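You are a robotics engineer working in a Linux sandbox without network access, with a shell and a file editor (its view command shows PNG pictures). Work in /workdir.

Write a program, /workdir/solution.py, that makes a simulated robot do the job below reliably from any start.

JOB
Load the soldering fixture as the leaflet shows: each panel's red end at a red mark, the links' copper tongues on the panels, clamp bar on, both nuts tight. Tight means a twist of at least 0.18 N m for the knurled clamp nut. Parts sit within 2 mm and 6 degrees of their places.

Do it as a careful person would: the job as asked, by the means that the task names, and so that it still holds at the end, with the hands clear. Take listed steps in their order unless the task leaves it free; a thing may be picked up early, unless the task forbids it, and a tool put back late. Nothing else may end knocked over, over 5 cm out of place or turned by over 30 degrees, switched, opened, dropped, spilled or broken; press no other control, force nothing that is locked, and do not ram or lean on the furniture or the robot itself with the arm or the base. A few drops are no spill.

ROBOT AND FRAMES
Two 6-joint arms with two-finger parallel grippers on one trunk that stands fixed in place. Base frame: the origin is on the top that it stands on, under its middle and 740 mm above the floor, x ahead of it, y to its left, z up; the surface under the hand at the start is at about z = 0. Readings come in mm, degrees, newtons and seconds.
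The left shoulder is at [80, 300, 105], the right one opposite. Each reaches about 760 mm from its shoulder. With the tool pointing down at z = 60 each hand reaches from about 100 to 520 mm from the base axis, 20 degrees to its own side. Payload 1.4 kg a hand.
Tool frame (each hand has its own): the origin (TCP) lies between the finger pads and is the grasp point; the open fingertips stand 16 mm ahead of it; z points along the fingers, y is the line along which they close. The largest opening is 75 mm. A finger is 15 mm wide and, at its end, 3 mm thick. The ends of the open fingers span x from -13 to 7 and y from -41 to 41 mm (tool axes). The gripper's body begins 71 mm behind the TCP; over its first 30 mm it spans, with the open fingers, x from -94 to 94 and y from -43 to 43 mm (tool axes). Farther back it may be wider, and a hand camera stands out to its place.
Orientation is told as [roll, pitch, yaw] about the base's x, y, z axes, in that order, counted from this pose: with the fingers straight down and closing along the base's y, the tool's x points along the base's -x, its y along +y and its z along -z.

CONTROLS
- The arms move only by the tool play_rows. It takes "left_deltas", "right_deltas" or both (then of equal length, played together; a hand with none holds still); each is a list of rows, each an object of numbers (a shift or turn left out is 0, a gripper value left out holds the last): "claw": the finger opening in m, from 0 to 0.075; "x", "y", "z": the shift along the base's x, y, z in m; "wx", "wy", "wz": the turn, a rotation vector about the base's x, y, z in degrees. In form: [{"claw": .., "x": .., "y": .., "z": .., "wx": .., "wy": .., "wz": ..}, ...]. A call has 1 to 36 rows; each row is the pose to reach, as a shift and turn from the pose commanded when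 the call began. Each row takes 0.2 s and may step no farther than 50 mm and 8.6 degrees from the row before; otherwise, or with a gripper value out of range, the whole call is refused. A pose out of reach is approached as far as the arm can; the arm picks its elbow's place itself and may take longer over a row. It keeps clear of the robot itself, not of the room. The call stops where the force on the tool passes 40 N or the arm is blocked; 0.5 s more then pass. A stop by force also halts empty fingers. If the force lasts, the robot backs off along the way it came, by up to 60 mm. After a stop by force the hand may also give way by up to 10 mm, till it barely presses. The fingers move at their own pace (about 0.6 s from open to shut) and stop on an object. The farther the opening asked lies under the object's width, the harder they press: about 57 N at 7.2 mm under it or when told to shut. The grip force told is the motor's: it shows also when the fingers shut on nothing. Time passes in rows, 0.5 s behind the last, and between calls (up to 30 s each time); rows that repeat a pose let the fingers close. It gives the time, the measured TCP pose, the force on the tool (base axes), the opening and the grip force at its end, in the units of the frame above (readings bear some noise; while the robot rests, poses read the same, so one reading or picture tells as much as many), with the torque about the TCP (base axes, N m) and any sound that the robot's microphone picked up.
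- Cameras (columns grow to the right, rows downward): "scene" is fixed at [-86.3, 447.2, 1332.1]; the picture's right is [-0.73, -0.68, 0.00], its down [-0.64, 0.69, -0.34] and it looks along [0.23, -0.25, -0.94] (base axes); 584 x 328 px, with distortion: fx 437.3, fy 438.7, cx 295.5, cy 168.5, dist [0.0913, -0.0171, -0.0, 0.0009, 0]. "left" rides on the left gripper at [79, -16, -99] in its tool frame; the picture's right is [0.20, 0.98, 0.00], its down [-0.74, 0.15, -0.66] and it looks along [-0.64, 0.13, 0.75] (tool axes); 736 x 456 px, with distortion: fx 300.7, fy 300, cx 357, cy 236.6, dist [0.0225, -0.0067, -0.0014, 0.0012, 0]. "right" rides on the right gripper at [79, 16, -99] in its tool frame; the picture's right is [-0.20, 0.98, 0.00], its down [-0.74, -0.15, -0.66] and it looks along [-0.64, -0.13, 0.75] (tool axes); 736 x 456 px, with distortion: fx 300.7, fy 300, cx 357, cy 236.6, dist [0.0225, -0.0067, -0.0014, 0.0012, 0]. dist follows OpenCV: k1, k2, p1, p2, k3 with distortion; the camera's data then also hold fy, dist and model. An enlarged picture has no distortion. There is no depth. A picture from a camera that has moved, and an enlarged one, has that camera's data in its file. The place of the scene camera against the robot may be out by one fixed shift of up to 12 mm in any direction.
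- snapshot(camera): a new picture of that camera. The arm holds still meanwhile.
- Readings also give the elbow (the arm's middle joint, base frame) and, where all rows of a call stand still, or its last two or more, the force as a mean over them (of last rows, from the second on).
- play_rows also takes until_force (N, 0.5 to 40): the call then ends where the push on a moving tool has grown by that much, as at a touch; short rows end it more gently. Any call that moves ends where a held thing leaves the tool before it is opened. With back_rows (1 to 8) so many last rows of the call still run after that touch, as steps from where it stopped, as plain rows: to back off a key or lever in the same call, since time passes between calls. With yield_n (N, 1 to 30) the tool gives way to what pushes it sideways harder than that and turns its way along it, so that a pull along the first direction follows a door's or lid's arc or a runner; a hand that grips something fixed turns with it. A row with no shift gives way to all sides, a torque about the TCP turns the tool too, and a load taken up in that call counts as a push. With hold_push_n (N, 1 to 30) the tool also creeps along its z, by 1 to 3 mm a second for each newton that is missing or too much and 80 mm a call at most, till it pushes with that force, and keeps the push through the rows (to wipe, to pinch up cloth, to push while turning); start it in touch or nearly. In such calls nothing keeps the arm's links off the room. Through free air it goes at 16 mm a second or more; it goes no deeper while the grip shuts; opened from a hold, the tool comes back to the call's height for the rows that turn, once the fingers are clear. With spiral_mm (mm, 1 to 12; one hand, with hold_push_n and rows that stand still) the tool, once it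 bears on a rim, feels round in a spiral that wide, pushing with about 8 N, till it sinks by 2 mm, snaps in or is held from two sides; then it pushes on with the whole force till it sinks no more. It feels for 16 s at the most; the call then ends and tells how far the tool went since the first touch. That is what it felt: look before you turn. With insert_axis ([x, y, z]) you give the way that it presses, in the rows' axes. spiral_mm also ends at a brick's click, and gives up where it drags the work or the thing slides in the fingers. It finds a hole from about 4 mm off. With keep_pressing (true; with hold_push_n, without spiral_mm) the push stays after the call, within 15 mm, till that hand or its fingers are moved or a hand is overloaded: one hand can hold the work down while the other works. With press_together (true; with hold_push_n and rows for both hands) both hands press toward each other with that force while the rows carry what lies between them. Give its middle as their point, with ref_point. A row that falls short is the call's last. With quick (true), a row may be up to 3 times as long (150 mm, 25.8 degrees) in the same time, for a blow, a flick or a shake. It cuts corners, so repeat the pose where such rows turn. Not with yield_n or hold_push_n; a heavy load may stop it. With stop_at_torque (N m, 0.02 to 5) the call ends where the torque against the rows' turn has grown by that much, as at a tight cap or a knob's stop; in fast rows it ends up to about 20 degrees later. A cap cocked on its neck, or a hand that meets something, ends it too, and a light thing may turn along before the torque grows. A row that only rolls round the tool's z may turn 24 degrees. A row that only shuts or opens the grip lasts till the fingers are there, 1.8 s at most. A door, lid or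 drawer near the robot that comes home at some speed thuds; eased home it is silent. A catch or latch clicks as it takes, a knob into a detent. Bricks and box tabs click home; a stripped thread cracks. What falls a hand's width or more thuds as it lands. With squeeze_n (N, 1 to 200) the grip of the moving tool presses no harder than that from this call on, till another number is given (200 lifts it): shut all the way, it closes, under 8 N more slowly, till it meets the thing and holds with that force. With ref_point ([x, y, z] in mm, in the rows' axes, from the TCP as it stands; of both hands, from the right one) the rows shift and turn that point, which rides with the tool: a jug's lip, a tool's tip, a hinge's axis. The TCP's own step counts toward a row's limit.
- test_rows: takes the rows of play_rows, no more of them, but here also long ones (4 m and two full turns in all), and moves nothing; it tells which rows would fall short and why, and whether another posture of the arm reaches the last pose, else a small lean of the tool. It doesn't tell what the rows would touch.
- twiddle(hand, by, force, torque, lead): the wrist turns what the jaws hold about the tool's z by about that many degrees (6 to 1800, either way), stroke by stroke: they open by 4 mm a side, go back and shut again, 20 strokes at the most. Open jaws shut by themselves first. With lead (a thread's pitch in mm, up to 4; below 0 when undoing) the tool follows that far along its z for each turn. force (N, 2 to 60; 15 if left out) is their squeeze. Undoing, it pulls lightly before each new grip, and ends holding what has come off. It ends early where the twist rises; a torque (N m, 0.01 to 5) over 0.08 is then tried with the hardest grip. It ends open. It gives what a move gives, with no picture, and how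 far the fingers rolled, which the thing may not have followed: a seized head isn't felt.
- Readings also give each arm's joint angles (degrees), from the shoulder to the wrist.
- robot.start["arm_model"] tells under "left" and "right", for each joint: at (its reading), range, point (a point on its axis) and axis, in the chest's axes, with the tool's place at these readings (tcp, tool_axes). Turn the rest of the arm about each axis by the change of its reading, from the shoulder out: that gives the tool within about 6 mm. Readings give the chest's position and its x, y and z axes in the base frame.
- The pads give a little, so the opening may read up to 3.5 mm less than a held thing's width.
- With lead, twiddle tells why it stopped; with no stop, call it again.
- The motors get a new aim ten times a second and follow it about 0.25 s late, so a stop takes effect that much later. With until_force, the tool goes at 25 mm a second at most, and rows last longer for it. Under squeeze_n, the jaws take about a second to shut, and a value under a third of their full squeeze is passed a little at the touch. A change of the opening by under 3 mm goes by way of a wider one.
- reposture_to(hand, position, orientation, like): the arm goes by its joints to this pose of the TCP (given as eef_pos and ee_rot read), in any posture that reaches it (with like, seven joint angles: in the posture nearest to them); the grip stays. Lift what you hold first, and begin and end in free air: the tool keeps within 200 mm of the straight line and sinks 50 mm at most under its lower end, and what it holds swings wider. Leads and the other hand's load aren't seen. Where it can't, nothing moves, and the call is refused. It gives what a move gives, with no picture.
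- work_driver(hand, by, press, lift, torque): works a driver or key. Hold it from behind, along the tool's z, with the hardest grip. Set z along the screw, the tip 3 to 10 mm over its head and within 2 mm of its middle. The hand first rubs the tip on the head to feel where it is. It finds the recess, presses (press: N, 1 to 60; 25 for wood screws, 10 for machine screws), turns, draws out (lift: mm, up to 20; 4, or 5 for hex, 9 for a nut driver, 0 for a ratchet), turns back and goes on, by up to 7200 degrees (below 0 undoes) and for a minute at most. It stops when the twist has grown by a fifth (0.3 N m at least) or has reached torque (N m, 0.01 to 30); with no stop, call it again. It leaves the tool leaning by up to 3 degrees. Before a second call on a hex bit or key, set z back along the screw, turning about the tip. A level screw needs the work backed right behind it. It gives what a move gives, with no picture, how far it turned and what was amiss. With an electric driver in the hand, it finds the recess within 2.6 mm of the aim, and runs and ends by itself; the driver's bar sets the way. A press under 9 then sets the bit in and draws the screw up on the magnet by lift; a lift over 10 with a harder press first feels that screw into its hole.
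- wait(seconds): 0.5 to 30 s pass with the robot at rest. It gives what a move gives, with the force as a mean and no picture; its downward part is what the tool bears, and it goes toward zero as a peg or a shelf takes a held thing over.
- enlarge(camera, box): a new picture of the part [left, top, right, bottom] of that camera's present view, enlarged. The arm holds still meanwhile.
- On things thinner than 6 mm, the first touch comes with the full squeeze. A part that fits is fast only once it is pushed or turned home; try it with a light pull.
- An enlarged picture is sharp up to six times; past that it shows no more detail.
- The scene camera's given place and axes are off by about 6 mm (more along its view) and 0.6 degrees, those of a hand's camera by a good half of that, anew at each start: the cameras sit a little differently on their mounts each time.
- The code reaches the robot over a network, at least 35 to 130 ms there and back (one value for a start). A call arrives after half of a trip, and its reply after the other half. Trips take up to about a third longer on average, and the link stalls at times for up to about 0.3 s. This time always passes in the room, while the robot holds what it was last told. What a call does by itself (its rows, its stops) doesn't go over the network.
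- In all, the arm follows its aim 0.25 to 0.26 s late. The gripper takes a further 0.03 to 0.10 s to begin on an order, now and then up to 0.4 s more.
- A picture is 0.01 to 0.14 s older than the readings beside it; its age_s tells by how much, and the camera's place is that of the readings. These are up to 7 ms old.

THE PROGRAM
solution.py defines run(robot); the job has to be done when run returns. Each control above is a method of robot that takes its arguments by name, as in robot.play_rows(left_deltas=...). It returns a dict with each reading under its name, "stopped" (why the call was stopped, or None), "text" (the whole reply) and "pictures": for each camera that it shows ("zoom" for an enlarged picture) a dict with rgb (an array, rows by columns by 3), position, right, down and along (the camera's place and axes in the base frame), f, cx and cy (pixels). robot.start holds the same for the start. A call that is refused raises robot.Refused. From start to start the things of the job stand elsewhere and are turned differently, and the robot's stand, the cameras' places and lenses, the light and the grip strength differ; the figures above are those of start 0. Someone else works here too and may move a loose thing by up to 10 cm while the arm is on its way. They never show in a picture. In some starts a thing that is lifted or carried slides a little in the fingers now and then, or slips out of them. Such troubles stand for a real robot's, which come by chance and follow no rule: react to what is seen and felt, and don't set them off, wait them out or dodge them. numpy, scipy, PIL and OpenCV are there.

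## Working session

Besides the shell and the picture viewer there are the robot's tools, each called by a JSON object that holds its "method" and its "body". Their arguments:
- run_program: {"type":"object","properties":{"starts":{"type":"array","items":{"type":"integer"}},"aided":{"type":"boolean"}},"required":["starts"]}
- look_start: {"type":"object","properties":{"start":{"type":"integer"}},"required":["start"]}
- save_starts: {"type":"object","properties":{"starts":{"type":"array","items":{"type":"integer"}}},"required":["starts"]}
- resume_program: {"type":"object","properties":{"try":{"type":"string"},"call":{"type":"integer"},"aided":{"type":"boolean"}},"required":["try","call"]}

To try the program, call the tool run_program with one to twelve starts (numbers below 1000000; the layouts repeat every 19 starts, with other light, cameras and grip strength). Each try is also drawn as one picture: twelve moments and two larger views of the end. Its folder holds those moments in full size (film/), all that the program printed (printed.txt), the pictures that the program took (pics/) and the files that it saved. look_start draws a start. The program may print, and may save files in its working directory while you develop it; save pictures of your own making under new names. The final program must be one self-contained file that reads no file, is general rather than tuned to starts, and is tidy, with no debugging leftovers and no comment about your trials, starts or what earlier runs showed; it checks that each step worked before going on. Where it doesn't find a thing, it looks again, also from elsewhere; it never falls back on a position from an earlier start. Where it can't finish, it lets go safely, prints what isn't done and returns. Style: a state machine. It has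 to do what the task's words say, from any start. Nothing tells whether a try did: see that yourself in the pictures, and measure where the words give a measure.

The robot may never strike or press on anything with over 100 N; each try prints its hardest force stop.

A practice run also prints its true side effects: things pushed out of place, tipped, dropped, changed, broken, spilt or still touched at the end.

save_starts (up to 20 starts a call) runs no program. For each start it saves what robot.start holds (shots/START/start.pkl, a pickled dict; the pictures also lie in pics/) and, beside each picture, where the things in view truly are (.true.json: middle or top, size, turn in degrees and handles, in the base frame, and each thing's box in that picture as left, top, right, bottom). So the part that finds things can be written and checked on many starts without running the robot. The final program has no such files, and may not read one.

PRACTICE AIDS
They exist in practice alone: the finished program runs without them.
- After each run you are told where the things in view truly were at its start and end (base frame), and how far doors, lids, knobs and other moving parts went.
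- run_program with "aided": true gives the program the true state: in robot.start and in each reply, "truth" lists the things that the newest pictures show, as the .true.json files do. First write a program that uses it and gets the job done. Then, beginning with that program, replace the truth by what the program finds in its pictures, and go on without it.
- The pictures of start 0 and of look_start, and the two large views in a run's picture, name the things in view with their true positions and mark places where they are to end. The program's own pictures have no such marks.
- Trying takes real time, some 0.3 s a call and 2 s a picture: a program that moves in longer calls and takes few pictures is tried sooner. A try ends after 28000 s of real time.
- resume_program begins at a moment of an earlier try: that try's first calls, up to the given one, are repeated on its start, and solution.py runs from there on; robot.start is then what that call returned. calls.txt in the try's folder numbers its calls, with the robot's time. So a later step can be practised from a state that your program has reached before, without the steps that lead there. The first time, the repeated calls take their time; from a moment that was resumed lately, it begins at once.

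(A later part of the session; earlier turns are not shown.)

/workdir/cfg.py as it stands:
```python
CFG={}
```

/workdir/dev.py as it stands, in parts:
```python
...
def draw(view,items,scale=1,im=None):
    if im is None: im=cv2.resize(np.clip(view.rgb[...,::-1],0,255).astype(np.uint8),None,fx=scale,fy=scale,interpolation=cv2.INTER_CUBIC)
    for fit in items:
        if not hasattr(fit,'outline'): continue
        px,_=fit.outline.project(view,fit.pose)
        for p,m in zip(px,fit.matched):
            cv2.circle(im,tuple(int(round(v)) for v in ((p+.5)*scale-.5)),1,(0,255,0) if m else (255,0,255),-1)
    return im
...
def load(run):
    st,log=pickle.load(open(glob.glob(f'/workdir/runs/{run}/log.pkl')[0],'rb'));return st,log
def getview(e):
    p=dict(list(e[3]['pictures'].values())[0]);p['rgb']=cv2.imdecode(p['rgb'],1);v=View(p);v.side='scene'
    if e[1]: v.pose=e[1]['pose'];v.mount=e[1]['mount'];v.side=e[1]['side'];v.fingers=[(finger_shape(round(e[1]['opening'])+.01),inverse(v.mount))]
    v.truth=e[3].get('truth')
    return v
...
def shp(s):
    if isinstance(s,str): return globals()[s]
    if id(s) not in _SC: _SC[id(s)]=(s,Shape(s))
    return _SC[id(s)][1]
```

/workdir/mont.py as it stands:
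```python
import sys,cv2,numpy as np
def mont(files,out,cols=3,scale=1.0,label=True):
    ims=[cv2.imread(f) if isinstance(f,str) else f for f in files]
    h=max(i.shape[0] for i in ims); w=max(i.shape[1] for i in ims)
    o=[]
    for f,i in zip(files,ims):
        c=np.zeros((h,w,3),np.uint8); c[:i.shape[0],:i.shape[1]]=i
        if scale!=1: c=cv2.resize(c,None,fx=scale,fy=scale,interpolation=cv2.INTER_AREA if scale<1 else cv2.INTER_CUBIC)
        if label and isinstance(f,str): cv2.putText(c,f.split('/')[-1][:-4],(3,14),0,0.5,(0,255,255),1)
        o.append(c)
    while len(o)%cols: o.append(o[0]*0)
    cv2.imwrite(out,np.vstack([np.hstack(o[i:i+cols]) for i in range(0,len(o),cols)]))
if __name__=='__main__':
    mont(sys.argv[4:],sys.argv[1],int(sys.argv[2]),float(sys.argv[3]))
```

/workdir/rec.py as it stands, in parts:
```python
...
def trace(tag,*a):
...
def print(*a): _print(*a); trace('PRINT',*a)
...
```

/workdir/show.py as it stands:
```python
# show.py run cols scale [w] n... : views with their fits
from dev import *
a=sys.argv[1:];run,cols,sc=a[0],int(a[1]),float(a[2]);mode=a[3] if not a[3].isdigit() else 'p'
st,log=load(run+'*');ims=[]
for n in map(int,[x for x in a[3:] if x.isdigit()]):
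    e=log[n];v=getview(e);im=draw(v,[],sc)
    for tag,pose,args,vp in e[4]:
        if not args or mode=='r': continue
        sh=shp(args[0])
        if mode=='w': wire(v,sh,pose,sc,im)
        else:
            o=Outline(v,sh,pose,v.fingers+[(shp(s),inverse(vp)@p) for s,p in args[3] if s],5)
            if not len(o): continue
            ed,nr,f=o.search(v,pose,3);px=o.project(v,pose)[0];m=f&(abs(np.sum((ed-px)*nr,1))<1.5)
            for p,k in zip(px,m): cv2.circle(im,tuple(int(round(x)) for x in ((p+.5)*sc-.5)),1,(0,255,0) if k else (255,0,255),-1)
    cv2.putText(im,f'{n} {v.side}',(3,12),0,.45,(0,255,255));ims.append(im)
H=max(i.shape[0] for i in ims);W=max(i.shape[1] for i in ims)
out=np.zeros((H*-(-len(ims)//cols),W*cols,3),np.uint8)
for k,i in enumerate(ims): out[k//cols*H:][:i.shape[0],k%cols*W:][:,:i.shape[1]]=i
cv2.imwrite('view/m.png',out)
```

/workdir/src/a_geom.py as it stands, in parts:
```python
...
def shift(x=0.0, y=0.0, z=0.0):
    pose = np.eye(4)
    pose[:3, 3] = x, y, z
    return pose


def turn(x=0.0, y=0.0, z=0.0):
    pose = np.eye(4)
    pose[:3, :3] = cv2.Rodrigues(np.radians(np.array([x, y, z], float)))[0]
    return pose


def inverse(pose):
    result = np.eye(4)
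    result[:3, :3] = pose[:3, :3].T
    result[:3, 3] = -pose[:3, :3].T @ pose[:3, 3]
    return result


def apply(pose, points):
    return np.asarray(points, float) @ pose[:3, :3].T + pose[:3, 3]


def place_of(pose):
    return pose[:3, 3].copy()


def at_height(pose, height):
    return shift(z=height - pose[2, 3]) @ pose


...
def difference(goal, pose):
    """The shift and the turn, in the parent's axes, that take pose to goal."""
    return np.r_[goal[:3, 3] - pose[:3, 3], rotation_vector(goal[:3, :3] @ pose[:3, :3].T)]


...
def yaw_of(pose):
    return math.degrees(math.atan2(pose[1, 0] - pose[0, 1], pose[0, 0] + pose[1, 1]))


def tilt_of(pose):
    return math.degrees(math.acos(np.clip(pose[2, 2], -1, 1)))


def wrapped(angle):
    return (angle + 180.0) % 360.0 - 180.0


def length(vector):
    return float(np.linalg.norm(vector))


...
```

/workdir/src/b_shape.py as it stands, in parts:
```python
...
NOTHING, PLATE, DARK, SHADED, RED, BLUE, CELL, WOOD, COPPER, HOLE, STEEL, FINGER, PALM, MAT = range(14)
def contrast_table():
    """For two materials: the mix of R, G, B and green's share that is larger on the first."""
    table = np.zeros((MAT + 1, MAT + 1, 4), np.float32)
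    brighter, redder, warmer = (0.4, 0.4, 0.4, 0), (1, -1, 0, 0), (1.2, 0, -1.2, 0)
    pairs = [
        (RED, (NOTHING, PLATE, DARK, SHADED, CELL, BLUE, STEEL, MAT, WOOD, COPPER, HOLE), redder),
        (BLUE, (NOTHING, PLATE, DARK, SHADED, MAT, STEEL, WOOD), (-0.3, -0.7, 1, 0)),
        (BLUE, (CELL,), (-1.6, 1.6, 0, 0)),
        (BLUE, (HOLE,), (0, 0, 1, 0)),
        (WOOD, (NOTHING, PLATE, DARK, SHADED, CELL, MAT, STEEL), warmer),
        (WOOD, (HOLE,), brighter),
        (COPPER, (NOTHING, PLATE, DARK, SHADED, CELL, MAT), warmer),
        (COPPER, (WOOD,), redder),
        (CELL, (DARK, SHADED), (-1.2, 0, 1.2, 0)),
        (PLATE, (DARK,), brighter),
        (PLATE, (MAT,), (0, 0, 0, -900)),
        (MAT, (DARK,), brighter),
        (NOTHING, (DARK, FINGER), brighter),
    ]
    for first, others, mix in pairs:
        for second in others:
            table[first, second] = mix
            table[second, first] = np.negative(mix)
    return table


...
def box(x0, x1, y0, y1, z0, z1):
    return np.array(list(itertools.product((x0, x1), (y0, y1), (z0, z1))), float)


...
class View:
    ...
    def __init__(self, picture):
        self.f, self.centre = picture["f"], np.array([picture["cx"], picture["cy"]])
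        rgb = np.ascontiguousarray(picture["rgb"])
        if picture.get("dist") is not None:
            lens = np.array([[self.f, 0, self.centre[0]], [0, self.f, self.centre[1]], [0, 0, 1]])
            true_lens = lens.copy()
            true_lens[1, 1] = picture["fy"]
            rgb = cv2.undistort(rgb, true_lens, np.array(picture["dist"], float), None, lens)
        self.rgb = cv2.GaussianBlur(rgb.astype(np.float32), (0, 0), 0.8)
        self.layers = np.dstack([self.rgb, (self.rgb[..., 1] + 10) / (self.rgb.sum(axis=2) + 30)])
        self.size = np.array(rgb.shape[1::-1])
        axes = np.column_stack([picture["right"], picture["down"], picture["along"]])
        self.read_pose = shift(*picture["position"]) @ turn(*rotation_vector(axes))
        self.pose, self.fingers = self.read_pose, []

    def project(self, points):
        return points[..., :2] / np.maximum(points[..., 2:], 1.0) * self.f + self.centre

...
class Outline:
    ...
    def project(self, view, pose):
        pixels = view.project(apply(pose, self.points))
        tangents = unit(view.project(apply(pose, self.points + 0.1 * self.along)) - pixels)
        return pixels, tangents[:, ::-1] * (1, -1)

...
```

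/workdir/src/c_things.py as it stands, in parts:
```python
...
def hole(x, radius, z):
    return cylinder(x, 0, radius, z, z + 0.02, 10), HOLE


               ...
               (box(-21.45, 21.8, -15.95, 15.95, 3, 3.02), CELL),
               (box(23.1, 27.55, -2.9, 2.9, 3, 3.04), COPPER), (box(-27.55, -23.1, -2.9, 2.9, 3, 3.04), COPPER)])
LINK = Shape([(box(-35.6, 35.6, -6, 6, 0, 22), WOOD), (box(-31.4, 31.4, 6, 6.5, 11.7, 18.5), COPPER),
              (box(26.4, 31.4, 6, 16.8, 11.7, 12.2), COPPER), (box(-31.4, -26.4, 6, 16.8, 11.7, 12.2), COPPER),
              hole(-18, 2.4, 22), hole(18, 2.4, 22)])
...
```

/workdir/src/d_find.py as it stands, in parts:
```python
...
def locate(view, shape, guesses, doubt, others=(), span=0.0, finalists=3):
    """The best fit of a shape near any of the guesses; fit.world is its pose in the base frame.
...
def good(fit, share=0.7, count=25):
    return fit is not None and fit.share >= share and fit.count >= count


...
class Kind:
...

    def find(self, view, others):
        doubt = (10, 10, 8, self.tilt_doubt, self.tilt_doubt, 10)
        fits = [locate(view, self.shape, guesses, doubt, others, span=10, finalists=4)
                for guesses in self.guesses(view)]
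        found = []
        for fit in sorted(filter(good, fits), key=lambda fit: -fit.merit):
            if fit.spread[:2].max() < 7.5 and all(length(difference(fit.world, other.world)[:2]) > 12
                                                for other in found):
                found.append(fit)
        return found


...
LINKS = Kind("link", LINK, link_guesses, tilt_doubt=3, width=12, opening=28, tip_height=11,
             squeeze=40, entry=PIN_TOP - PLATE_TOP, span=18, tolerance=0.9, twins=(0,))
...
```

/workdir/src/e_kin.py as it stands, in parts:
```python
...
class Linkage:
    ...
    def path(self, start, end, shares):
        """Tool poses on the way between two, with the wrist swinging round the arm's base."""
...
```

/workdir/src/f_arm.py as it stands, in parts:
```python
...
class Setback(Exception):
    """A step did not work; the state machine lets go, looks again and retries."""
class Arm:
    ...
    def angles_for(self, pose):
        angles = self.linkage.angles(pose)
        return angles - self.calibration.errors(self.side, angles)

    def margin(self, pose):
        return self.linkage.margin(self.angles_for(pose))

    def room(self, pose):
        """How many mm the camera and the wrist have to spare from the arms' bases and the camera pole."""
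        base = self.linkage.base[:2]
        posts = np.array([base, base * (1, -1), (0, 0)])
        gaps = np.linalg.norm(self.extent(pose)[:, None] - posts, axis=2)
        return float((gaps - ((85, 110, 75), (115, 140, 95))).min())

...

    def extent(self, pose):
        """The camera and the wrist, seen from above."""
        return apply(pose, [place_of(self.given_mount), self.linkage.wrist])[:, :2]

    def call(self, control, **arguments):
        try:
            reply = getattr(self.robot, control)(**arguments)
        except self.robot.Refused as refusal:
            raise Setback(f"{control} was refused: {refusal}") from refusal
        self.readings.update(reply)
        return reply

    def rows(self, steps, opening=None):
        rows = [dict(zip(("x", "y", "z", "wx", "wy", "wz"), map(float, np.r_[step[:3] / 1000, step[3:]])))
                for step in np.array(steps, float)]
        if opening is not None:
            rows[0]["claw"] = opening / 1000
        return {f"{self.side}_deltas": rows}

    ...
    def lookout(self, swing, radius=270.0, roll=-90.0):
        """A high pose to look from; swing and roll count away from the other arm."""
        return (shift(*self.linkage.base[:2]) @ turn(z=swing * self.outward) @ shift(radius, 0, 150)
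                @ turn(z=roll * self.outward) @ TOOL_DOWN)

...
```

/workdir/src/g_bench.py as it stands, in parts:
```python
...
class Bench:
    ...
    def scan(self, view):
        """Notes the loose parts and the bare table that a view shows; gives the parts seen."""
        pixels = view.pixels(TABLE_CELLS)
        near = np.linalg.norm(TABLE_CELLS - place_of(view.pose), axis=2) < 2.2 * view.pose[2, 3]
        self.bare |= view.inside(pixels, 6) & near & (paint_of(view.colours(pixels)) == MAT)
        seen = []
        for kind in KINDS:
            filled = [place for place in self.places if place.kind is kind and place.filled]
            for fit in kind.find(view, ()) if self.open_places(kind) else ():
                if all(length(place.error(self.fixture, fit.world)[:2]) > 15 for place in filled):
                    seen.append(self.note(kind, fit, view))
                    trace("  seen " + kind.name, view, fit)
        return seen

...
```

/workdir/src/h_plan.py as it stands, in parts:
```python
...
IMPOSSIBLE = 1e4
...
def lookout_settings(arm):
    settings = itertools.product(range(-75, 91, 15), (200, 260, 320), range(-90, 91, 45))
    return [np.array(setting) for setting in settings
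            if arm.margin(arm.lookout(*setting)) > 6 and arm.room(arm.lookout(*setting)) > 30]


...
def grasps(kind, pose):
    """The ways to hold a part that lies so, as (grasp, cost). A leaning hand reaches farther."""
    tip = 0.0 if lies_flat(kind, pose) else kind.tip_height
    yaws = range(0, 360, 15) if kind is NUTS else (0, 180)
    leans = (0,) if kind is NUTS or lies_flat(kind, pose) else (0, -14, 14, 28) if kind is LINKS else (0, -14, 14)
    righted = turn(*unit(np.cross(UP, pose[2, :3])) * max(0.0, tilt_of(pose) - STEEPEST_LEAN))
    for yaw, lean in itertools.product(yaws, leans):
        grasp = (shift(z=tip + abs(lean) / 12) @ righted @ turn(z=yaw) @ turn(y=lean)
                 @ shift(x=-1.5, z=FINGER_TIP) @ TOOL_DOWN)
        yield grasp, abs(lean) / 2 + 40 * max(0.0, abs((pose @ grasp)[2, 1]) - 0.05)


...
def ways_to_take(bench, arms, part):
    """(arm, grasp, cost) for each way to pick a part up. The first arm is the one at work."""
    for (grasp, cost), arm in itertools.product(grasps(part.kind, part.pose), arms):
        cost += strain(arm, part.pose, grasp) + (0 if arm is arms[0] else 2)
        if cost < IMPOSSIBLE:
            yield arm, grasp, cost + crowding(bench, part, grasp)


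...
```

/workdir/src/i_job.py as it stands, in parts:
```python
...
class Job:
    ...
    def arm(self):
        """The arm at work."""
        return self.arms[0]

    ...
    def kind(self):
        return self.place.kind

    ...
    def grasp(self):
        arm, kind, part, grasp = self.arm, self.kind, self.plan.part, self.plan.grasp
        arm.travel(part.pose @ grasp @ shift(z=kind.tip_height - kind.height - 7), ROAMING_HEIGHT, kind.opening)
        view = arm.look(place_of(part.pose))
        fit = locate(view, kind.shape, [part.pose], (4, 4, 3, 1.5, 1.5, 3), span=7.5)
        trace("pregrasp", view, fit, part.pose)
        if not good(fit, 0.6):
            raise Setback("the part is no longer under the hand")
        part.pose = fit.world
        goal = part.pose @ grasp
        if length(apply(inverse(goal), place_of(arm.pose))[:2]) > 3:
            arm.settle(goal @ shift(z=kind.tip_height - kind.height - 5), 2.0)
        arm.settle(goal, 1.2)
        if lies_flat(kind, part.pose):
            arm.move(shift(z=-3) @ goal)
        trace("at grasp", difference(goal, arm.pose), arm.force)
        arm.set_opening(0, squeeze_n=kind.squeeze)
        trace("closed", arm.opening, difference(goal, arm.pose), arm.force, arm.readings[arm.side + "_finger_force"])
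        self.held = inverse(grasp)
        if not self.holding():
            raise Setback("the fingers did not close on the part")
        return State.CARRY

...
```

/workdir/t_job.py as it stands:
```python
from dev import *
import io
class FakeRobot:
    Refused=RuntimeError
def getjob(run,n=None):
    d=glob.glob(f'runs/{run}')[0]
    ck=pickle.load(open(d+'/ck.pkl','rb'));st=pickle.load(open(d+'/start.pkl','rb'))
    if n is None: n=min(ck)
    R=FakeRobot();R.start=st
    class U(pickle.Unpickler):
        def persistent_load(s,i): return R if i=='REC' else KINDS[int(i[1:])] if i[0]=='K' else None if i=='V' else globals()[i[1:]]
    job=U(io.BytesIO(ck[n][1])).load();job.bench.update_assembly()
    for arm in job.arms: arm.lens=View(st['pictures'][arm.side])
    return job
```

{"method": "run_program", "body": {"starts": [0], "aided": true}}

```text
start 0: the program ran to its end; ended at 28 s after 254 calls; force stops 0; side effects: none; picture: runs/021_start0/film.png
truly, at the start (base frame, mm): red-tipped solar panel middle [200.0, 389.0, 17.0], turned -91.0 degrees; red-tipped solar panel middle [198.0, 297.0, 17.0], turned 89.0 degrees; red-tipped solar panel middle [264.0, 388.0, 17.0], turned 89.0 degrees; red-tipped solar panel middle [262.0, 296.0, 17.0], turned -91.0 degrees; red-tipped solar panel middle [327.0, 341.0, 17.0], turned -91.0 degrees; tab link middle [104.0, -30.0, 11.0], turned -92.0 degrees; tab link middle [137.0, -188.0, 11.0], turned 110.0 degrees; tab link middle [289.0, -180.0, 15.0], turned -174.0 degrees; tab link middle [306.0, -321.0, 15.0], turned -95.0 degrees; clamp bar middle [394.0, 85.0, 6.0], turned 93.0 degrees; knurled clamp nut middle [369.0, -176.0, 12.0], turned 41.0 degrees; knurled clamp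 nut middle [352.0, -354.0, 12.0], turned 58.0 degrees; black parts tray middle [314.0, -268.0, 5.0], turned -95.0 degrees; panel rest middle [263.0, 342.0, 8.0], turned -91.0 degrees; leaflet middle [596.0, 60.0, 133.0], turned -90.0 degrees
truly, at the end (base frame, mm): red-tipped solar panel middle [200.0, 389.0, 17.0], turned -91.0 degrees; red-tipped solar panel middle [198.0, 297.0, 17.0], turned 89.0 degrees; red-tipped solar panel middle [264.0, 388.0, 17.0], turned 89.0 degrees; red-tipped solar panel middle [262.0, 296.0, 17.0], turned -91.0 degrees; red-tipped solar panel middle [327.0, 341.0, 17.0], turned -91.0 degrees; tab link middle [104.0, -30.0, 11.0], turned -92.0 degrees; tab link middle [137.0, -188.0, 11.0], turned 110.0 degrees; tab link middle [289.0, -180.0, 15.0], turned -174.0 degrees; tab link middle [306.0, -321.0, 15.0], turned -95.0 degrees; clamp bar middle [394.0, 85.0, 6.0], turned 93.0 degrees; knurled clamp nut middle [369.0, -176.0, 12.0], turned 41.0 degrees; knurled clamp nut middle [352.0, -354.0, 12.0], turned 58.0 degrees; black parts tray middle [314.0, -268.0, 5.0], turned -95.0 degrees; panel rest middle [263.0, 342.0, 8.0], turned -91.0 degrees; leaflet middle [596.0, 60.0, 133.0], turned -90.0 degrees
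254
```

```bash
cd /workdir && python3 - <<'E'
from t_job import *
out=pickle.load(open('runs/021_start0/body.pkl','rb'))
from itertools import groupby
why={}
for k,g in groupby(out,key=lambda o:(o[0],o[1][0],o[1][1],o[1][2],o[1][4])):
    s=[]
    for side,tag,m in g:
        r0=230 if tag[0]=='base' else 190
        s.append('%d:%s'%(tag[3],'-' if not m else '%d%s'%(r0-5*m[1],why.setdefault(m[2],chr(97+len(why))))))
    print(k,' '.join(s))
print(why)
job=getjob('019_start5');print(job.arms[0].linkage.base,job.arms[0].linkage.wrist)
for a in job.arms: print(a.side,[a.angles_for(a.lookout(0,r,0)) for r in (200,260,320)])
E
```

```text
('right', 'base', -60, 20, 0) -110:170a -90:150a -70:145a -45:140a -20:120a 0:160a 20:155a 45:120a 70:120a 90:140a 110:145a
('right', 'base', -60, 45, 0) -110:145a -90:140a -70:135a -45:135a -20:120a 0:150a 20:150a 45:110a 70:125a 90:130a 110:135a
('right', 'base', -60, 80, 0) -110:125a -90:115a -70:115a -45:95a -20:- 0:120a 20:120a 45:100a 70:115a 90:115a 110:125a
('right', 'base', 0, 20, 0) -110:135a -90:125a -70:120a -45:95a -20:120a 0:160a 20:160a 45:120a 70:120a 90:120a 110:135a
('right', 'base', 0, 45, 0) -110:135a -90:125a -70:120a -45:95a -20:95a 0:150a 20:150a 45:110a 70:120a 90:125a 110:135a
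('right', 'base', 0, 80, 0) -110:125a -90:115a -70:115a -45:95a -20:- 0:120a 20:120a 45:95a 70:115a 90:115a 110:125a
('right', 'base', 60, 20, 0) -110:150a -90:145a -70:120a -45:95a -20:120a 0:160a 20:155a 45:145a 70:150a 90:155a 110:170a
('right', 'base', 60, 45, 0) -110:140a -90:135a -70:120a -45:95a -20:95a 0:150a 20:150a 45:135a 70:140a 90:145a 110:145a
('right', 'base', 60, 80, 0) -110:125a -90:115a -70:115a -45:95a -20:- 0:120a 20:120a 45:95a 70:115a 90:115a 110:125a
('right', 'base', 85, 20, 0) -110:235a -90:165a -70:160a -45:130a -20:235a 0:235a 20:235a 45:235a 70:235a 90:235a
('right', 'base', 85, 45, 0) -110:155a -90:155a -70:150a -45:130a -20:105a 0:235a 20:235a 45:235a 70:235a 90:235a
('right', 'base', 85, 80, 0) -110:125a -90:115a -70:115a -45:95a -20:- 0:120a 20:235a 45:95a 70:115a 90:235a
('right', 'base', 0, 25, -28) -110:235b -90:125a -70:130a -45:120a -20:150a 0:200a 20:195a 45:120a 70:130a 90:125a 110:235b
('right', 'base', 0, 25, -14) -110:135a -90:130a -70:130a -45:115a -20:140a 0:185a 20:185a 45:125a 70:125a 90:125a 110:135a
('right', 'base', 0, 25, 14) -110:135a -90:125a -70:110a -45:- -20:95a 0:130a 20:130a 45:120a 70:110a 90:120a 110:135a
('right', 'base', 0, 25, 28) -110:135a -90:115a -70:90a -45:- -20:80a 0:100a 20:105a 45:105a 70:90a 90:115a 110:135a
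('right', 'pole', -40, 20, 0) -30:110a 0:75a 30:100a 60:100a 90:120a 120:130a 150:120a 170:140a
('right', 'pole', -40, 80, 0) -30:85a 0:75a 30:70a 60:75a 90:90a 120:110a 150:90a 170:110a
('right', 'pole', 0, 20, 0) -30:65a 0:100a 30:85a 60:90a 90:100a 120:115a 150:140a 170:125a
('right', 'pole', 0, 80, 0) -30:- 0:80a 30:65a 60:65a 90:75a 120:80a 150:115a 170:95a
('right', 'pole', 30, 20, 0) -30:90a 0:65a 30:105a 60:80a 90:90a 120:100a 150:115a 170:135a
('right', 'pole', 30, 80, 0) -30:65a 0:- 30:90a 60:- 90:65a 120:75a 150:85a 170:115a
('left', 'base', -60, 20, 0) -110:170a -90:155a -70:150a -45:145a -20:155a 0:160a 20:120a 45:95a 70:120a 90:145a 110:150a
('left', 'base', -60, 45, 0) -110:145a -90:145a -70:140a -45:135a -20:150a 0:150a 20:100a 45:95a 70:120a 90:135a 110:140a
('left', 'base', -60, 80, 0) -110:125a -90:115a -70:115a -45:95a -20:120a 0:120a 20:- 45:95a 70:115a 90:115a 110:125a
{"the arm would meet the robot's body": 'a', 'joint 6 at its end (1 is at the shoulder)': 'b'}
[  60. -300.  105.] [ -44.05   -0.03 -166.3 ]
right [array([ -0.07,  -5.81,  90.66, -84.54,   2.13,  -2.55]), array([ -0.07,   7.21,  77.46, -84.4 ,   2.13,  -2.55]), array([ -0.07,  21.07,  60.01, -80.84,   2.13,  -2.55])]
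left [array([  0.03,  -5.93,  90.25, -83.44,   1.14,  -4.25]), array([  0.03,   7.06,  77.03, -83.29,   1.14,  -4.24]), array([  0.03,  20.88,  59.58, -79.73,   1.14,  -4.24])]
```

```bash
cd /workdir && python3 show.py 019_start5 2 1 w 39 44 && cp view/m.png view/a.png && python3 show.py 019_start0 2 1 w 161 163 && python3 -c "
import cv2,numpy as np
a=cv2.imread('view/a.png');b=cv2.imread('view/m.png');w=min(a.shape[1],b.shape[1]);cv2.imwrite('view/m.png',np.vstack([a[:,:w],b[:,:w]]))"
```

```text
(no output)
```

View /workdir/view/m.png

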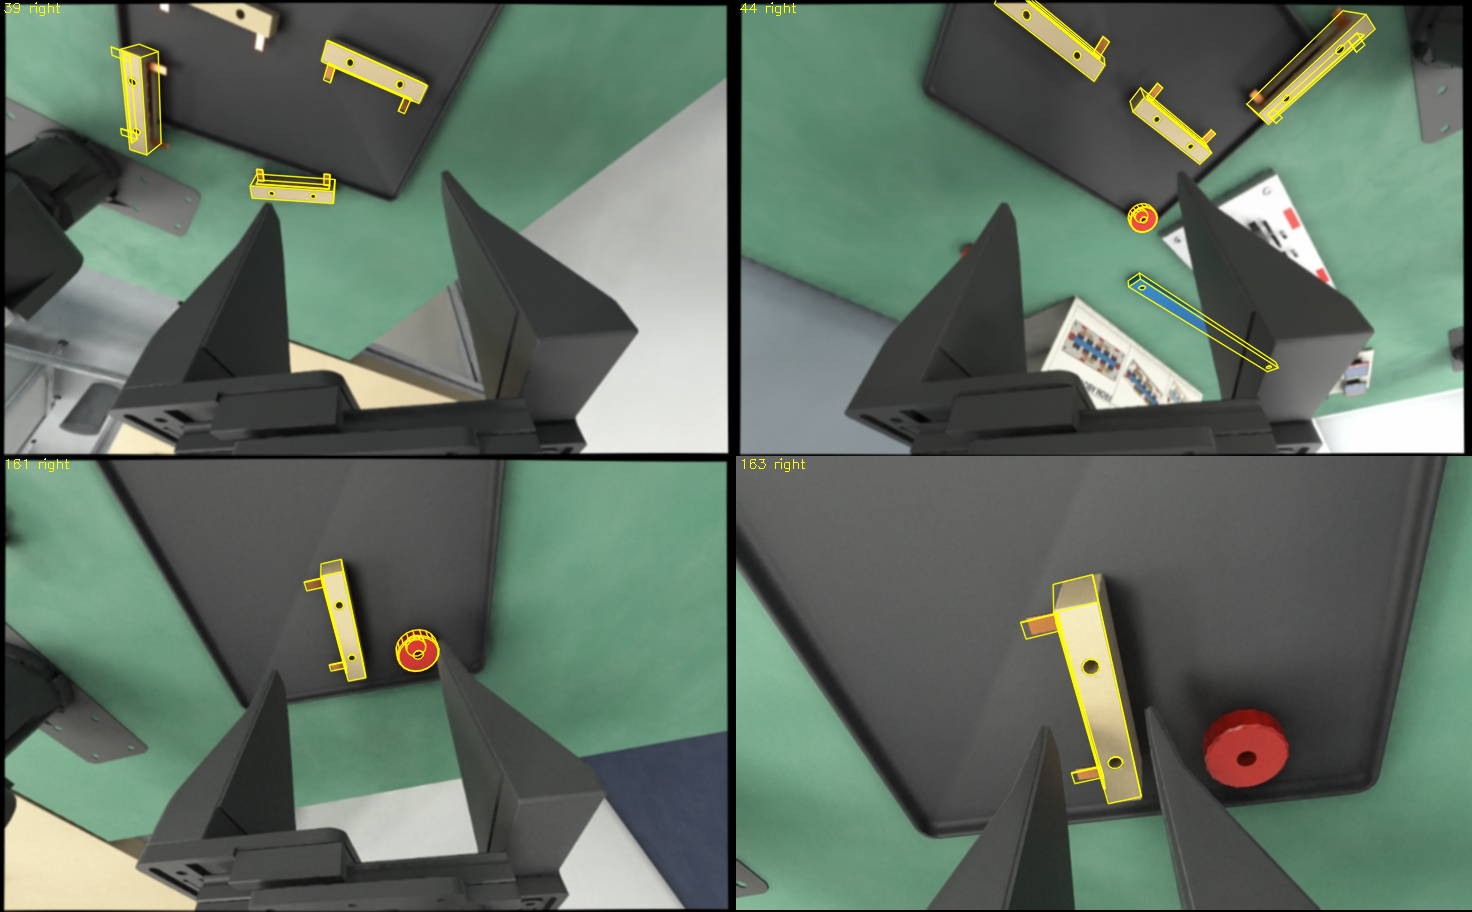

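```bash
cd /workdir && cat > t_links.py <<'E'
from dev import *
res=[]
for run in sys.argv[1:]:
    st,log=load(run)
    for i,e in enumerate(log):
        if not e[3]['pictures'] or not e[1]: continue
        tags=[t for t in e[4] if t[2] and isinstance(t[2][0],str) and t[2][0]=='LINK']
        if not tags: continue
        v=getview(e);v.pose=tags[0][3]
        if 'seen' in tags[0][0]: fits=[('seen',f) for f in LINKS.find(v,())]
        else:
            fits=[]
            for tag,pose,args,vp in tags:
                g=[args[1][0],args[1][0]@turn(z=180)]
                if tag=='pregrasp': g=[shift(*place_of(x))@turn(z=yaw_of(x)) for x in g]
                ff=[locate(v,LINK,[x],args[2],[(shp(s),p) for s,p in args[3]],*args[4],**args[5]) for x in g]
                ff[0].other=ff[1].merit; fits.append((tag.split()[0],ff[0]))
        for tag,f in fits:
            tr=[t for t in (v.truth or []) if 'link' in t['name']]
            t=min(tr,key=lambda t:length(np.array(t['middle'])[:2]-f.world[:2,3]),default=None)
            flip=t and abs(wrapped(yaw_of(f.world)-t['turn']-180))>90
            res.append((run,i,tag,round(f.share,2),f.count,round(tilt_of(f.world),1),flip,round(f.merit-getattr(f,'other',0))))
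for tag in sorted({r[2] for r in res}):
    R=[r for r in res if r[2]==tag]
    print(tag,len(R),'share',np.percentile([r[3] for r in R],[0,10,50]),'tilt',np.percentile([r[5] for r in R],[50,90,100]),'flips',sum(bool(r[6]) for r in R),'lead',min(r[7] for r in R))
print([r for r in res if r[6] or r[5]>4])
E
python3 - <<'E'
from dev import *
v=getview(load('019_start0')[1][163]);print(v.truth[:1] if isinstance(v.truth,list) else v.truth)
a=np.random.rand(50,50,5).astype(np.float32);p=np.random.rand(3,4,2).astype(np.float32)*40
print(cv2.remap(a,p[...,0],p[...,1],cv2.INTER_LINEAR,borderMode=cv2.BORDER_REPLICATE).shape, cv2.__version__)
print(v.rgb[200,340:400:3].round())
E
```

```text
[{'name': 'red-tipped solar panel', 'centre': [262.0, 118.0, 22.0], 'size': [58.0, 36.0, 3.0], 'yaw': 180.0, 'tilt': 0, 'foot_top_z': [20.0, 23.0]}]
(3, 4, 5) 4.12.0
[[243. 231. 182.]
 [245. 233. 186.]
 [241. 229. 181.]
 [242. 230. 181.]
 [243. 231. 182.]
 [243. 231. 184.]
 [243. 230. 183.]
 [241. 229. 181.]
 [241. 228. 182.]
 [239. 227. 179.]
 [240. 227. 179.]
 [195. 185. 148.]
 [ 93.  85.  66.]
 [ 88.  80.  64.]
 [ 86.  78.  64.]
 [ 29.  25.  21.]
 [ 28.  25.  24.]
 [ 28.  26.  25.]
 [ 28.  27.  26.]
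 [ 28.  28.  27.]]
```

```bash
cd /workdir && sed -i "s/t\['middle'\]/t['centre']/; s/t\['turn'\]/t['yaw']/" t_links.py && python3 t_links.py 019_start0 019_start5; python3 - <<'E'
p='src/b_shape.py';s=open(p).read()
a=s.index('    """For two materials');b=s.index('    for first, others, mix in pairs')
s=s[:a]+'''    """For two materials: the mix of a view's layers that is larger on the first."""
    table = np.zeros((MAT + 1, MAT + 1, 5), np.float32)
    red, green, blue, greenness, warmth = np.eye(5)
    brightness = 0.4 * (red + green + blue)
    pairs = [
        (RED, (NOTHING, PLATE, DARK, SHADED, CELL, BLUE, STEEL, MAT, WOOD, COPPER, HOLE), red - green),
        (BLUE, (NOTHING, PLATE, DARK, SHADED, MAT, STEEL, WOOD), blue - 0.3 * red - 0.7 * green),
        (BLUE, (CELL,), 1.6 * (green - red)),
        (BLUE, (HOLE,), blue),
        (WOOD, (NOTHING, PLATE, DARK, SHADED, CELL, MAT, STEEL), 700 * warmth + 0.3 * (red - blue)),
        (WOOD, (HOLE,), brightness),
        (COPPER, (NOTHING, DARK, SHADED, CELL, MAT), 300 * warmth + 0.4 * brightness),
        (COPPER, (PLATE,), 400 * warmth),
        (CELL, (DARK, SHADED), 1.2 * (blue - red)),
        (PLATE, (DARK,), brightness),
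        (PLATE, (MAT,), -900 * greenness),
        (MAT, (DARK,), brightness),
        (NOTHING, (DARK, FINGER), brightness),
    ]
'''+s[b:]
s=s.replace('''        self.layers = np.dstack([self.rgb, (self.rgb[..., 1] + 10) / (self.rgb.sum(axis=2) + 30)])
''','''        red, green, blue = np.moveaxis(self.rgb + 10, -1, 0)
        self.layers = np.dstack([self.rgb, green / (red + green + blue), (red - blue) / (red + green + blue)])
''')
open(p,'w').write(s)
p='src/c_things.py';s=open(p).read()
s=s.replace("WOOD), (box(-31.4, 31.4, 6, 6.5, 11.7, 18.5), COPPER),\n","WOOD), hole(-18, 2.4, 22), hole(18, 2.4, 22),\n").replace("COPPER),\n              hole(-18, 2.4, 22), hole(18, 2.4, 22)])","COPPER)])")
open(p,'w').write(s)
E
grep -n -A2 "^LINK" src/c_things.py; python3 t_links.py 019_start0 019_start5
```

```text
held 12 share [0.88 0.92 0.95] tilt [0.45 0.7  0.8 ] flips 0 lead 45
pregrasp 3 share [0.98 0.98 0.99] tilt [0.8  1.52 1.7 ] flips 0 lead 92
seen 103 share [0.71 0.79 0.94] tilt [0.8 2.5 8.5] flips 15 lead 7
verify 3 share [0.93 0.93 0.94] tilt [0.2  0.28 0.3 ] flips 0 lead 72
[('019_start0', 17, 'seen', np.float64(0.85), 67, 0.5, True, 42), ('019_start0', 161, 'seen', np.float64(0.99), 111, 4.5, False, 106), ('019_start5', 39, 'seen', np.float64(0.93), 98, 8.2, False, 76), ('019_start5', 39, 'seen', np.float64(0.83), 70, 0.9, True, 42), ('019_start5', 44, 'seen', np.float64(0.79), 67, 0.5, True, 31), ('019_start5', 47, 'seen', np.float64(0.82), 63, 1.2, True, 35), ('019_start5', 70, 'seen', np.float64(0.94), 100, 7.9, False, 80), ('019_start5', 70, 'seen', np.float64(0.82), 68, 0.9, True, 38), ('019_start5', 70, 'seen', np.float64(0.79), 30, 0.9, True, 12), ('019_start5', 75, 'seen', np.float64(0.79), 67, 0.5, True, 31), ('019_start5', 78, 'seen', np.float64(0.83),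 60, 1.2, True, 35), ('019_start5', 105, 'seen', np.float64(0.94), 100, 8.3, False, 80), ('019_start5', 105, 'seen', np.float64(0.83), 69, 1.2, True, 40), ('019_start5', 110, 'seen', np.float64(0.79), 67, 0.7, True, 31), ('019_start5', 113, 'seen', np.float64(0.83), 59, 0.9, True, 35), ('019_start5', 130, 'seen', np.float64(0.78), 82, 1.7, True, 35), ('019_start5', 140, 'seen', np.float64(0.93), 99, 8.5, False, 76), ('019_start5', 140, 'seen', np.float64(0.83), 70, 1.0, True, 42), ('019_start5', 145, 'seen', np.float64(0.8), 68, 1.0, True, 34), ('019_start5', 148, 'seen', np.float64(0.84), 61, 1.0, True, 37)]
52:LINK = Shape([(box(-35.6, 35.6, -6, 6, 0, 22), WOOD), hole(-18, 2.4, 22), hole(18, 2.4, 22),
53-              (box(26.4, 31.4, 6, 16.8, 11.7, 12.2), COPPER), (box(-31.4, -26.4, 6, 16.8, 11.7, 12.2), COPPER)])
54-BAR = Shape([(box(-171.8, 171.8, -9.78, 9.78, 2.2, 12), BLUE), hole(-STUD_Y, 4, 12), hole(STUD_Y, 4, 12)])
held 12 share [0.82 0.88 0.93] tilt [0.55 0.99 1.3 ] flips 0 lead 20
pregrasp 3 share [0.85 0.87 0.96] tilt [1.1 1.1 1.1] flips 0 lead 55
seen 101 share [0.7  0.82 0.91] tilt [1.6 2.8 5.7] flips 3 lead 8
verify 3 share [0.91 0.91 0.91] tilt [1.6  1.68 1.7 ] flips 0 lead 35
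[('019_start0', 15, 'seen', np.float64(0.83), 76, 4.3, False, 41), ('019_start5', 52, 'seen', np.float64(0.75), 48, 1.4, True, 14), ('019_start5', 54, 'seen', np.float64(0.7), 74, 4.4, False, 8), ('019_start5', 78, 'seen', np.float64(0.88), 85, 4.8, False, 58), ('019_start5', 89, 'seen', np.float64(0.71), 74, 4.1, False, 10), ('019_start5', 105, 'seen', np.float64(0.94), 31, 1.5, True, 25), ('019_start5', 122, 'seen', np.float64(0.75), 48, 1.1, True, 15), ('019_start5', 124, 'seen', np.float64(0.71), 75, 4.5, False, 11), ('019_start5', 148, 'seen', np.float64(0.87), 83, 5.7, False, 55)]
```

```bash
cd /workdir && python3 - <<'E'
p='src/b_shape.py';s=open(p).read()
s=s.replace("(red - blue) / (red + green + blue)])","(red - blue) / (red + green + blue + 300)])")
s=s.replace("700 * warmth + 0.3 * (red - blue)","1100 * warmth").replace("300 * warmth + 0.4 * brightness","600 * warmth + 0.4 * brightness").replace("400 * warmth","900 * warmth")
open(p,'w').write(s)
E
python3 t_links.py 019_start0 019_start5; cat t_refit3.py | head -40
```

```text
held 12 share [0.89 0.9  0.94] tilt [0.55 0.8  0.8 ] flips 0 lead 21
pregrasp 3 share [0.94 0.95 0.97] tilt [1.3  1.38 1.4 ] flips 0 lead 64
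seen 104 share [0.84 0.92 0.97] tilt [1.3  3.37 6.5 ] flips 6 lead 31
verify 3 share [0.95 0.96 0.98] tilt [1.5  1.58 1.6 ] flips 0 lead 47
[('019_start0', 10, 'seen', np.float64(0.93), 39, 0.8, True, 32), ('019_start5', 23, 'seen', np.float64(0.84), 86, 4.2, False, 51), ('019_start5', 33, 'seen', np.float64(0.89), 64, 1.1, True, 47), ('019_start5', 39, 'seen', np.float64(0.88), 84, 4.4, False, 57), ('019_start5', 52, 'seen', np.float64(0.97), 65, 0.8, True, 59), ('019_start5', 54, 'seen', np.float64(0.96), 97, 4.3, False, 85), ('019_start5', 70, 'seen', np.float64(0.86), 83, 4.1, False, 55), ('019_start5', 87, 'seen', np.float64(1.0), 69, 0.8, True, 67), ('019_start5', 89, 'seen', np.float64(0.88), 91, 4.4, False, 64), ('019_start5', 99, 'seen', np.float64(0.92), 66, 1.0, True, 53), ('019_start5', 105, 'seen', np.float64(0.88), 84, 4.4, False, 57), ('019_start5', 122, 'seen', np.float64(0.99), 66, 0.6, True, 62), ('019_start5', 124, 'seen', np.float64(0.96), 96, 4.5, False, 84), ('019_start5', 140, 'seen', np.float64(0.91), 87, 4.8, False, 66), ('019_start5', 148, 'seen', np.float64(0.93), 88, 6.5, False, 69)]
from dev import *
def build(lx,ly,h,sx,s0,s1,t0,t1,ty,tz,hx,hr):
    return [(box(-lx, lx, -ly, ly, 0, h), WOOD), (box(-sx, sx, ly, ly+.5, s0, s1), COPPER),
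              (box(t0, t1, ly, ty, tz, tz+.4), COPPER), (box(-t1, -t0, ly, ty, tz, tz+.4), COPPER),
              hole(-hx, hr, h), hole(hx, hr, h)]
par=dict(lx=36,ly=6,h=22,sx=31.5,s0=11.7,s1=16.4,t0=26.5,t1=31.5,ty=16.9,tz=11.7,hx=18,hr=2.4)
V=[];P=[];O=[];D=[];G=[]
for r in sys.argv[1:]:
  st,log=load(r+'*')
  for e in log:
    for tag,pose,args,vp in e[4]:
        if args and args[0]=='LINK' and tag in('held','verify','pregrasp'):
            v=getview(e);V.append(v);P.append(pose);o=list(v.fingers);d=(9,9,9,9,9,9);g=pose
            fx=[p for t,p,a,_ in e[4] if t=='fixture']
            if fx:
                f=fx[0];o+=[(shp(s),inverse(vp)@p) for s,p in args[3] if s]
                rel=inverse(f)@pose
                if tag=='verify': g=f@shift(rel[0,3],rel[1,3],12)@turn(z=yaw_of(rel));d=(3,3,.003,.01,.01,3)
            O.append(o);D.append(d);G.append(g)
par,P=param_fit(build,par,V,P,O,iters=(4,3,3),doubt=D,guess=G)
```

```bash
cd /workdir && python3 - <<'E'
def sub(p,a,b,n=1):
    s=open(p).read(); assert s.count(a)>=1,(p,a); open(p,'w').write(s.replace(a,b))
sub('src/b_shape.py',"""        (WOOD, (NOTHING, PLATE, DARK, SHADED, CELL, MAT, STEEL), 1100 * warmth),
""","""        (WOOD, (PLATE, DARK, SHADED, CELL, MAT, STEEL), 1.2 * (red - blue)),
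        (WOOD, (NOTHING,), 800 * warmth),
""")
sub('src/b_shape.py',"600 * warmth + 0.4 * brightness","500 * warmth + 0.3 * brightness")
sub('src/d_find.py','''    def find(self, view, others):
        doubt = (10, 10, 8, self.tilt_doubt, self.tilt_doubt, 10)
        fits = [locate(view, self.shape, guesses, doubt, others, span=10, finalists=4)
                for guesses in self.guesses(view)]
''','''    def either_way(self, pose):
        """The pose, and the one turned end for end if that is a different one."""
        return [pose] if 180 in self.twins else [pose, pose @ turn(z=180)]

    def find(self, view):
        doubt = (10, 10, 8, self.tilt_doubt, self.tilt_doubt, 10)
        fits = [locate(view, self.shape, guesses, doubt, span=10, finalists=4) for guesses in self.guesses(view)]
        fits += [locate(view, self.shape, self.either_way(fit.world)[1:], doubt) for fit in fits if good(fit, 0.5)]
''')
sub('src/g_bench.py',"kind.find(view, ())","kind.find(view)")
sub('t_links.py',"LINKS.find(v,())","LINKS.find(v)")
sub('src/i_job.py','''        fit = locate(view, kind.shape, [part.pose], (4, 4, 3, 1.5, 1.5, 3), span=7.5)
        trace("pregrasp", view, fit, part.pose)
        if not good(fit, 0.6):
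            raise Setback("the part is no longer under the hand")
''','''        fit = locate(view, kind.shape, kind.either_way(part.pose), (4, 4, 3, 1.5, 1.5, 3), span=7.5)
        trace("pregrasp", view, fit, part.pose)
        if not good(fit, 0.6) or abs(difference(fit.world, part.pose)[5]) > 20:
            raise Setback("the part does not lie under the hand as it seemed to")
''')
sub('src/f_arm.py',"shift(radius, 0, 150)","shift(radius, 0, 135)")
sub('src/f_arm.py',"(115, 140, 95)","(128, 140, 95)")
sub('src/f_arm.py','''    def extent(self, pose):''','''    def meets_body(self, pose):
        """Close to the trunk, asks the robot itself whether the hand would meet it."""
        if pose[0, 3] > 180 and self.room(pose) > 30:
            return False
        start, end = self.read_pose, self.linkage.pose(self.angles_for(shift(z=-2) @ pose))
        way = self.linkage.path(at_height(start, 120), at_height(end, 120), np.linspace(0, 1, 5)) + [end]
        return "body" in self.call("test_rows", **self.rows([difference(step, start) for step in way]))["text"]

    def extent(self, pose):''')
sub('src/h_plan.py',"arm.margin(arm.lookout(*setting)) > 6","arm.margin(arm.lookout(*setting)) > 3")
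sub('src/h_plan.py',"        if cost < IMPOSSIBLE:\n            yield arm, grasp,","        if cost < IMPOSSIBLE and not arm.meets_body(part.pose @ grasp):\n            yield arm, grasp,")
sub('src/h_plan.py','''    for yaw, lean in itertools.product(yaws, leans):
        grasp = (shift(z=tip + abs(lean) / 12) @''','''    for yaw, lean, aside in itertools.product(yaws, leans, (0, -14, 14) if kind is LINKS else (0,)):
        grasp = (shift(aside, 0, tip + abs(lean) / 12) @''')
sub('src/h_plan.py',"yield grasp, abs(lean) / 2 +","yield grasp, abs(lean) / 2 + abs(aside) / 2.5 +")
E
python3 t_links.py 019_start0 019_start5; ./build.sh cfg.py rec.py
```

```text
held 12 share [0.85 0.9  0.94] tilt [0.45 0.78 0.8 ] flips 0 lead 21
pregrasp 3 share [0.94 0.95 0.97] tilt [1.3 1.3 1.3] flips 0 lead 64
seen 103 share [0.84 0.9  0.97] tilt [1.3  3.38 6.7 ] flips 6 lead 25
verify 3 share [0.96 0.96 0.96] tilt [1.4  1.48 1.5 ] flips 0 lead 54
[('019_start5', 21, 'seen', np.float64(0.96), 64, 0.7, True, 56), ('019_start5', 23, 'seen', np.float64(0.84), 86, 4.2, False, 51), ('019_start5', 33, 'seen', np.float64(0.89), 64, 1.0, True, 47), ('019_start5', 39, 'seen', np.float64(0.86), 83, 4.4, False, 55), ('019_start5', 52, 'seen', np.float64(0.97), 65, 0.7, True, 59), ('019_start5', 54, 'seen', np.float64(0.85), 89, 4.6, False, 53), ('019_start5', 70, 'seen', np.float64(0.86), 83, 4.2, False, 55), ('019_start5', 87, 'seen', np.float64(1.0), 69, 0.8, True, 67), ('019_start5', 89, 'seen', np.float64(0.88), 92, 4.5, False, 64), ('019_start5', 99, 'seen', np.float64(0.9), 65, 0.8, True, 50), ('019_start5', 105, 'seen', np.float64(0.88), 84, 4.4, False, 57), ('019_start5', 122, 'seen', np.float64(0.99), 66, 0.6, True, 62), ('019_start5', 124, 'seen', np.float64(0.96), 96, 4.5, False, 84), ('019_start5',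 140, 'seen', np.float64(0.9), 86, 4.8, False, 63), ('019_start5', 148, 'seen', np.float64(0.95), 92, 6.7, False, 76)]
1735 solution.py
```

```bash
cd /workdir && python3 - <<'E'
from dev import *
ims=[]
def crop(v,fit,sc=3,W=368,H=300):
    im=draw(v,[fit],sc);c=(v.project(apply(fit.pose,(0,0,11)))*sc).astype(int)
    im=np.pad(im,((H,H),(W,W),(0,0)));return im[c[1]+H//2:c[1]+H//2+H,c[0]+W//2:c[0]+W//2+W]
log=load('019_start5')[1]
for n,xy in ((52,(163,-348)),(33,(163,-348)),(148,None),(23,None)):
    v=getview(log[n]);F=LINKS.find(v)
    f=min(F,key=lambda f:length(f.world[:2,3]-xy)) if xy else max(F,key=lambda f:tilt_of(f.world))
    g=locate(v,LINK,[f.world@turn(z=180)],(10,10,8,3,3,10));print(n,f.merit,g.merit)
    ims+=[crop(v,f),crop(v,g)]
log=load('019_start0')[1]
for n in (138,157,185,163):
    e=log[n];v=getview(e);tag,pose,args,vp=e[4][-1];v.pose=vp
    f=locate(v,LINK,args[1],args[2],[(shp(s),p) for s,p in args[3]],*args[4],**args[5]);print(difference(inverse(args[1][0])@f.world,np.eye(4)))
    ims.append(crop(v,f,1.3))
cv2.imwrite('view/m.png',np.vstack([np.hstack(ims[i:i+4]) for i in (0,4,8)]))
E
```

```text
52 59.43709299398558 58.98625591680333
33 46.714425538621136 44.8832660212792
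148 76.29953512627111 32.85364984964147
23 50.68145897201445 25.27792751890642
[-0.3  -0.7  -0.   -1.42  0.02 -0.3 ]
[ 0.41 -0.7  -0.14 -1.69 -0.11  0.46]
[ 0.28 -0.55  0.24  0.19  0.05 -0.19]
[ 0.75 -0.59  0.64 -3.69  0.17  0.32]
```

View /workdir/view/m.png

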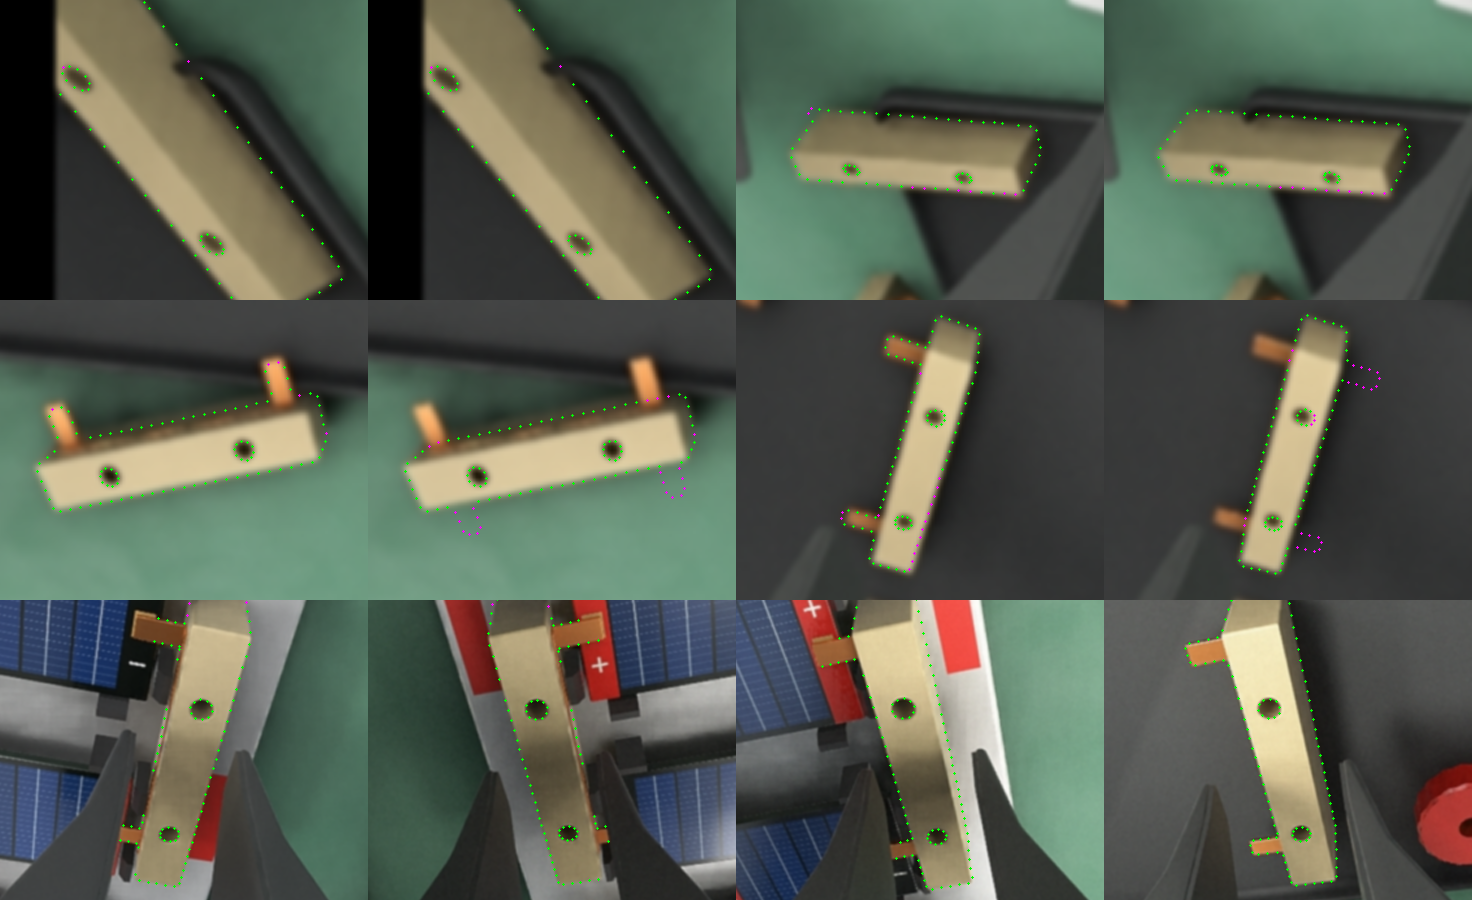

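```bash
cd /workdir && cat > ed.py <<'E'
def sub(p,a,b):
    p='/workdir/src/'+p if '/' not in p and p[1]=='_' and p[0] in 'abcdefghi' else p
    s=open(p).read(); assert s.count(a)==1,(p,s.count(a),a); open(p,'w').write(s.replace(a,b))
def between(p,a,b,new):
    p='/workdir/src/'+p
    s=open(p).read(); i=s.index(a); j=s.index(b,i) if b else len(s); open(p,'w').write(s[:i]+new+s[j:])
E
python3 - <<'E'
from ed import *
sub('b_shape.py',"        (COPPER, (PLATE,), 900 * warmth),\n","        (COPPER, (PLATE,), 900 * warmth),\n        (COPPER, (WOOD,), red - green),\n")
sub('c_things.py',"hole(18, 2.4, 22),\n","hole(18, 2.4, 22),\n              (box(-31.4, 31.4, 6, 6.5, 11.7, 18.5), COPPER),\n")
E
python3 t_links.py 019_start0 019_start5 | head -4; sed -i 's/6, 6.5, 11.7, 18.5), COPPER/6, 6.5, 11.7, 18.5), WOOD/' src/c_things.py;  python3 t_links.py 019_start0 019_start5| head -4
```

```text
held 12 share [0.88 0.91 0.95] tilt [0.4 0.7 0.7] flips 0 lead 42
pregrasp 3 share [0.97 0.97 0.98] tilt [0.7  1.18 1.3 ] flips 0 lead 99
seen 104 share [0.71 0.76 0.88] tilt [1.4 2.2 4.9] flips 15 lead 13
verify 3 share [0.93 0.93 0.94] tilt [0.2  0.28 0.3 ] flips 0 lead 70
held 12 share [0.83 0.88 0.93] tilt [0.4  0.69 0.7 ] flips 0 lead 31
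pregrasp 3 share [0.92 0.92 0.93] tilt [1.3 1.3 1.3] flips 0 lead 68
seen 104 share [0.86 0.91 0.96] tilt [1.4 3.4 6.7] flips 0 lead 27
verify 3 share [0.91 0.91 0.92] tilt [1.4 1.4 1.4] flips 0 lead 38
```

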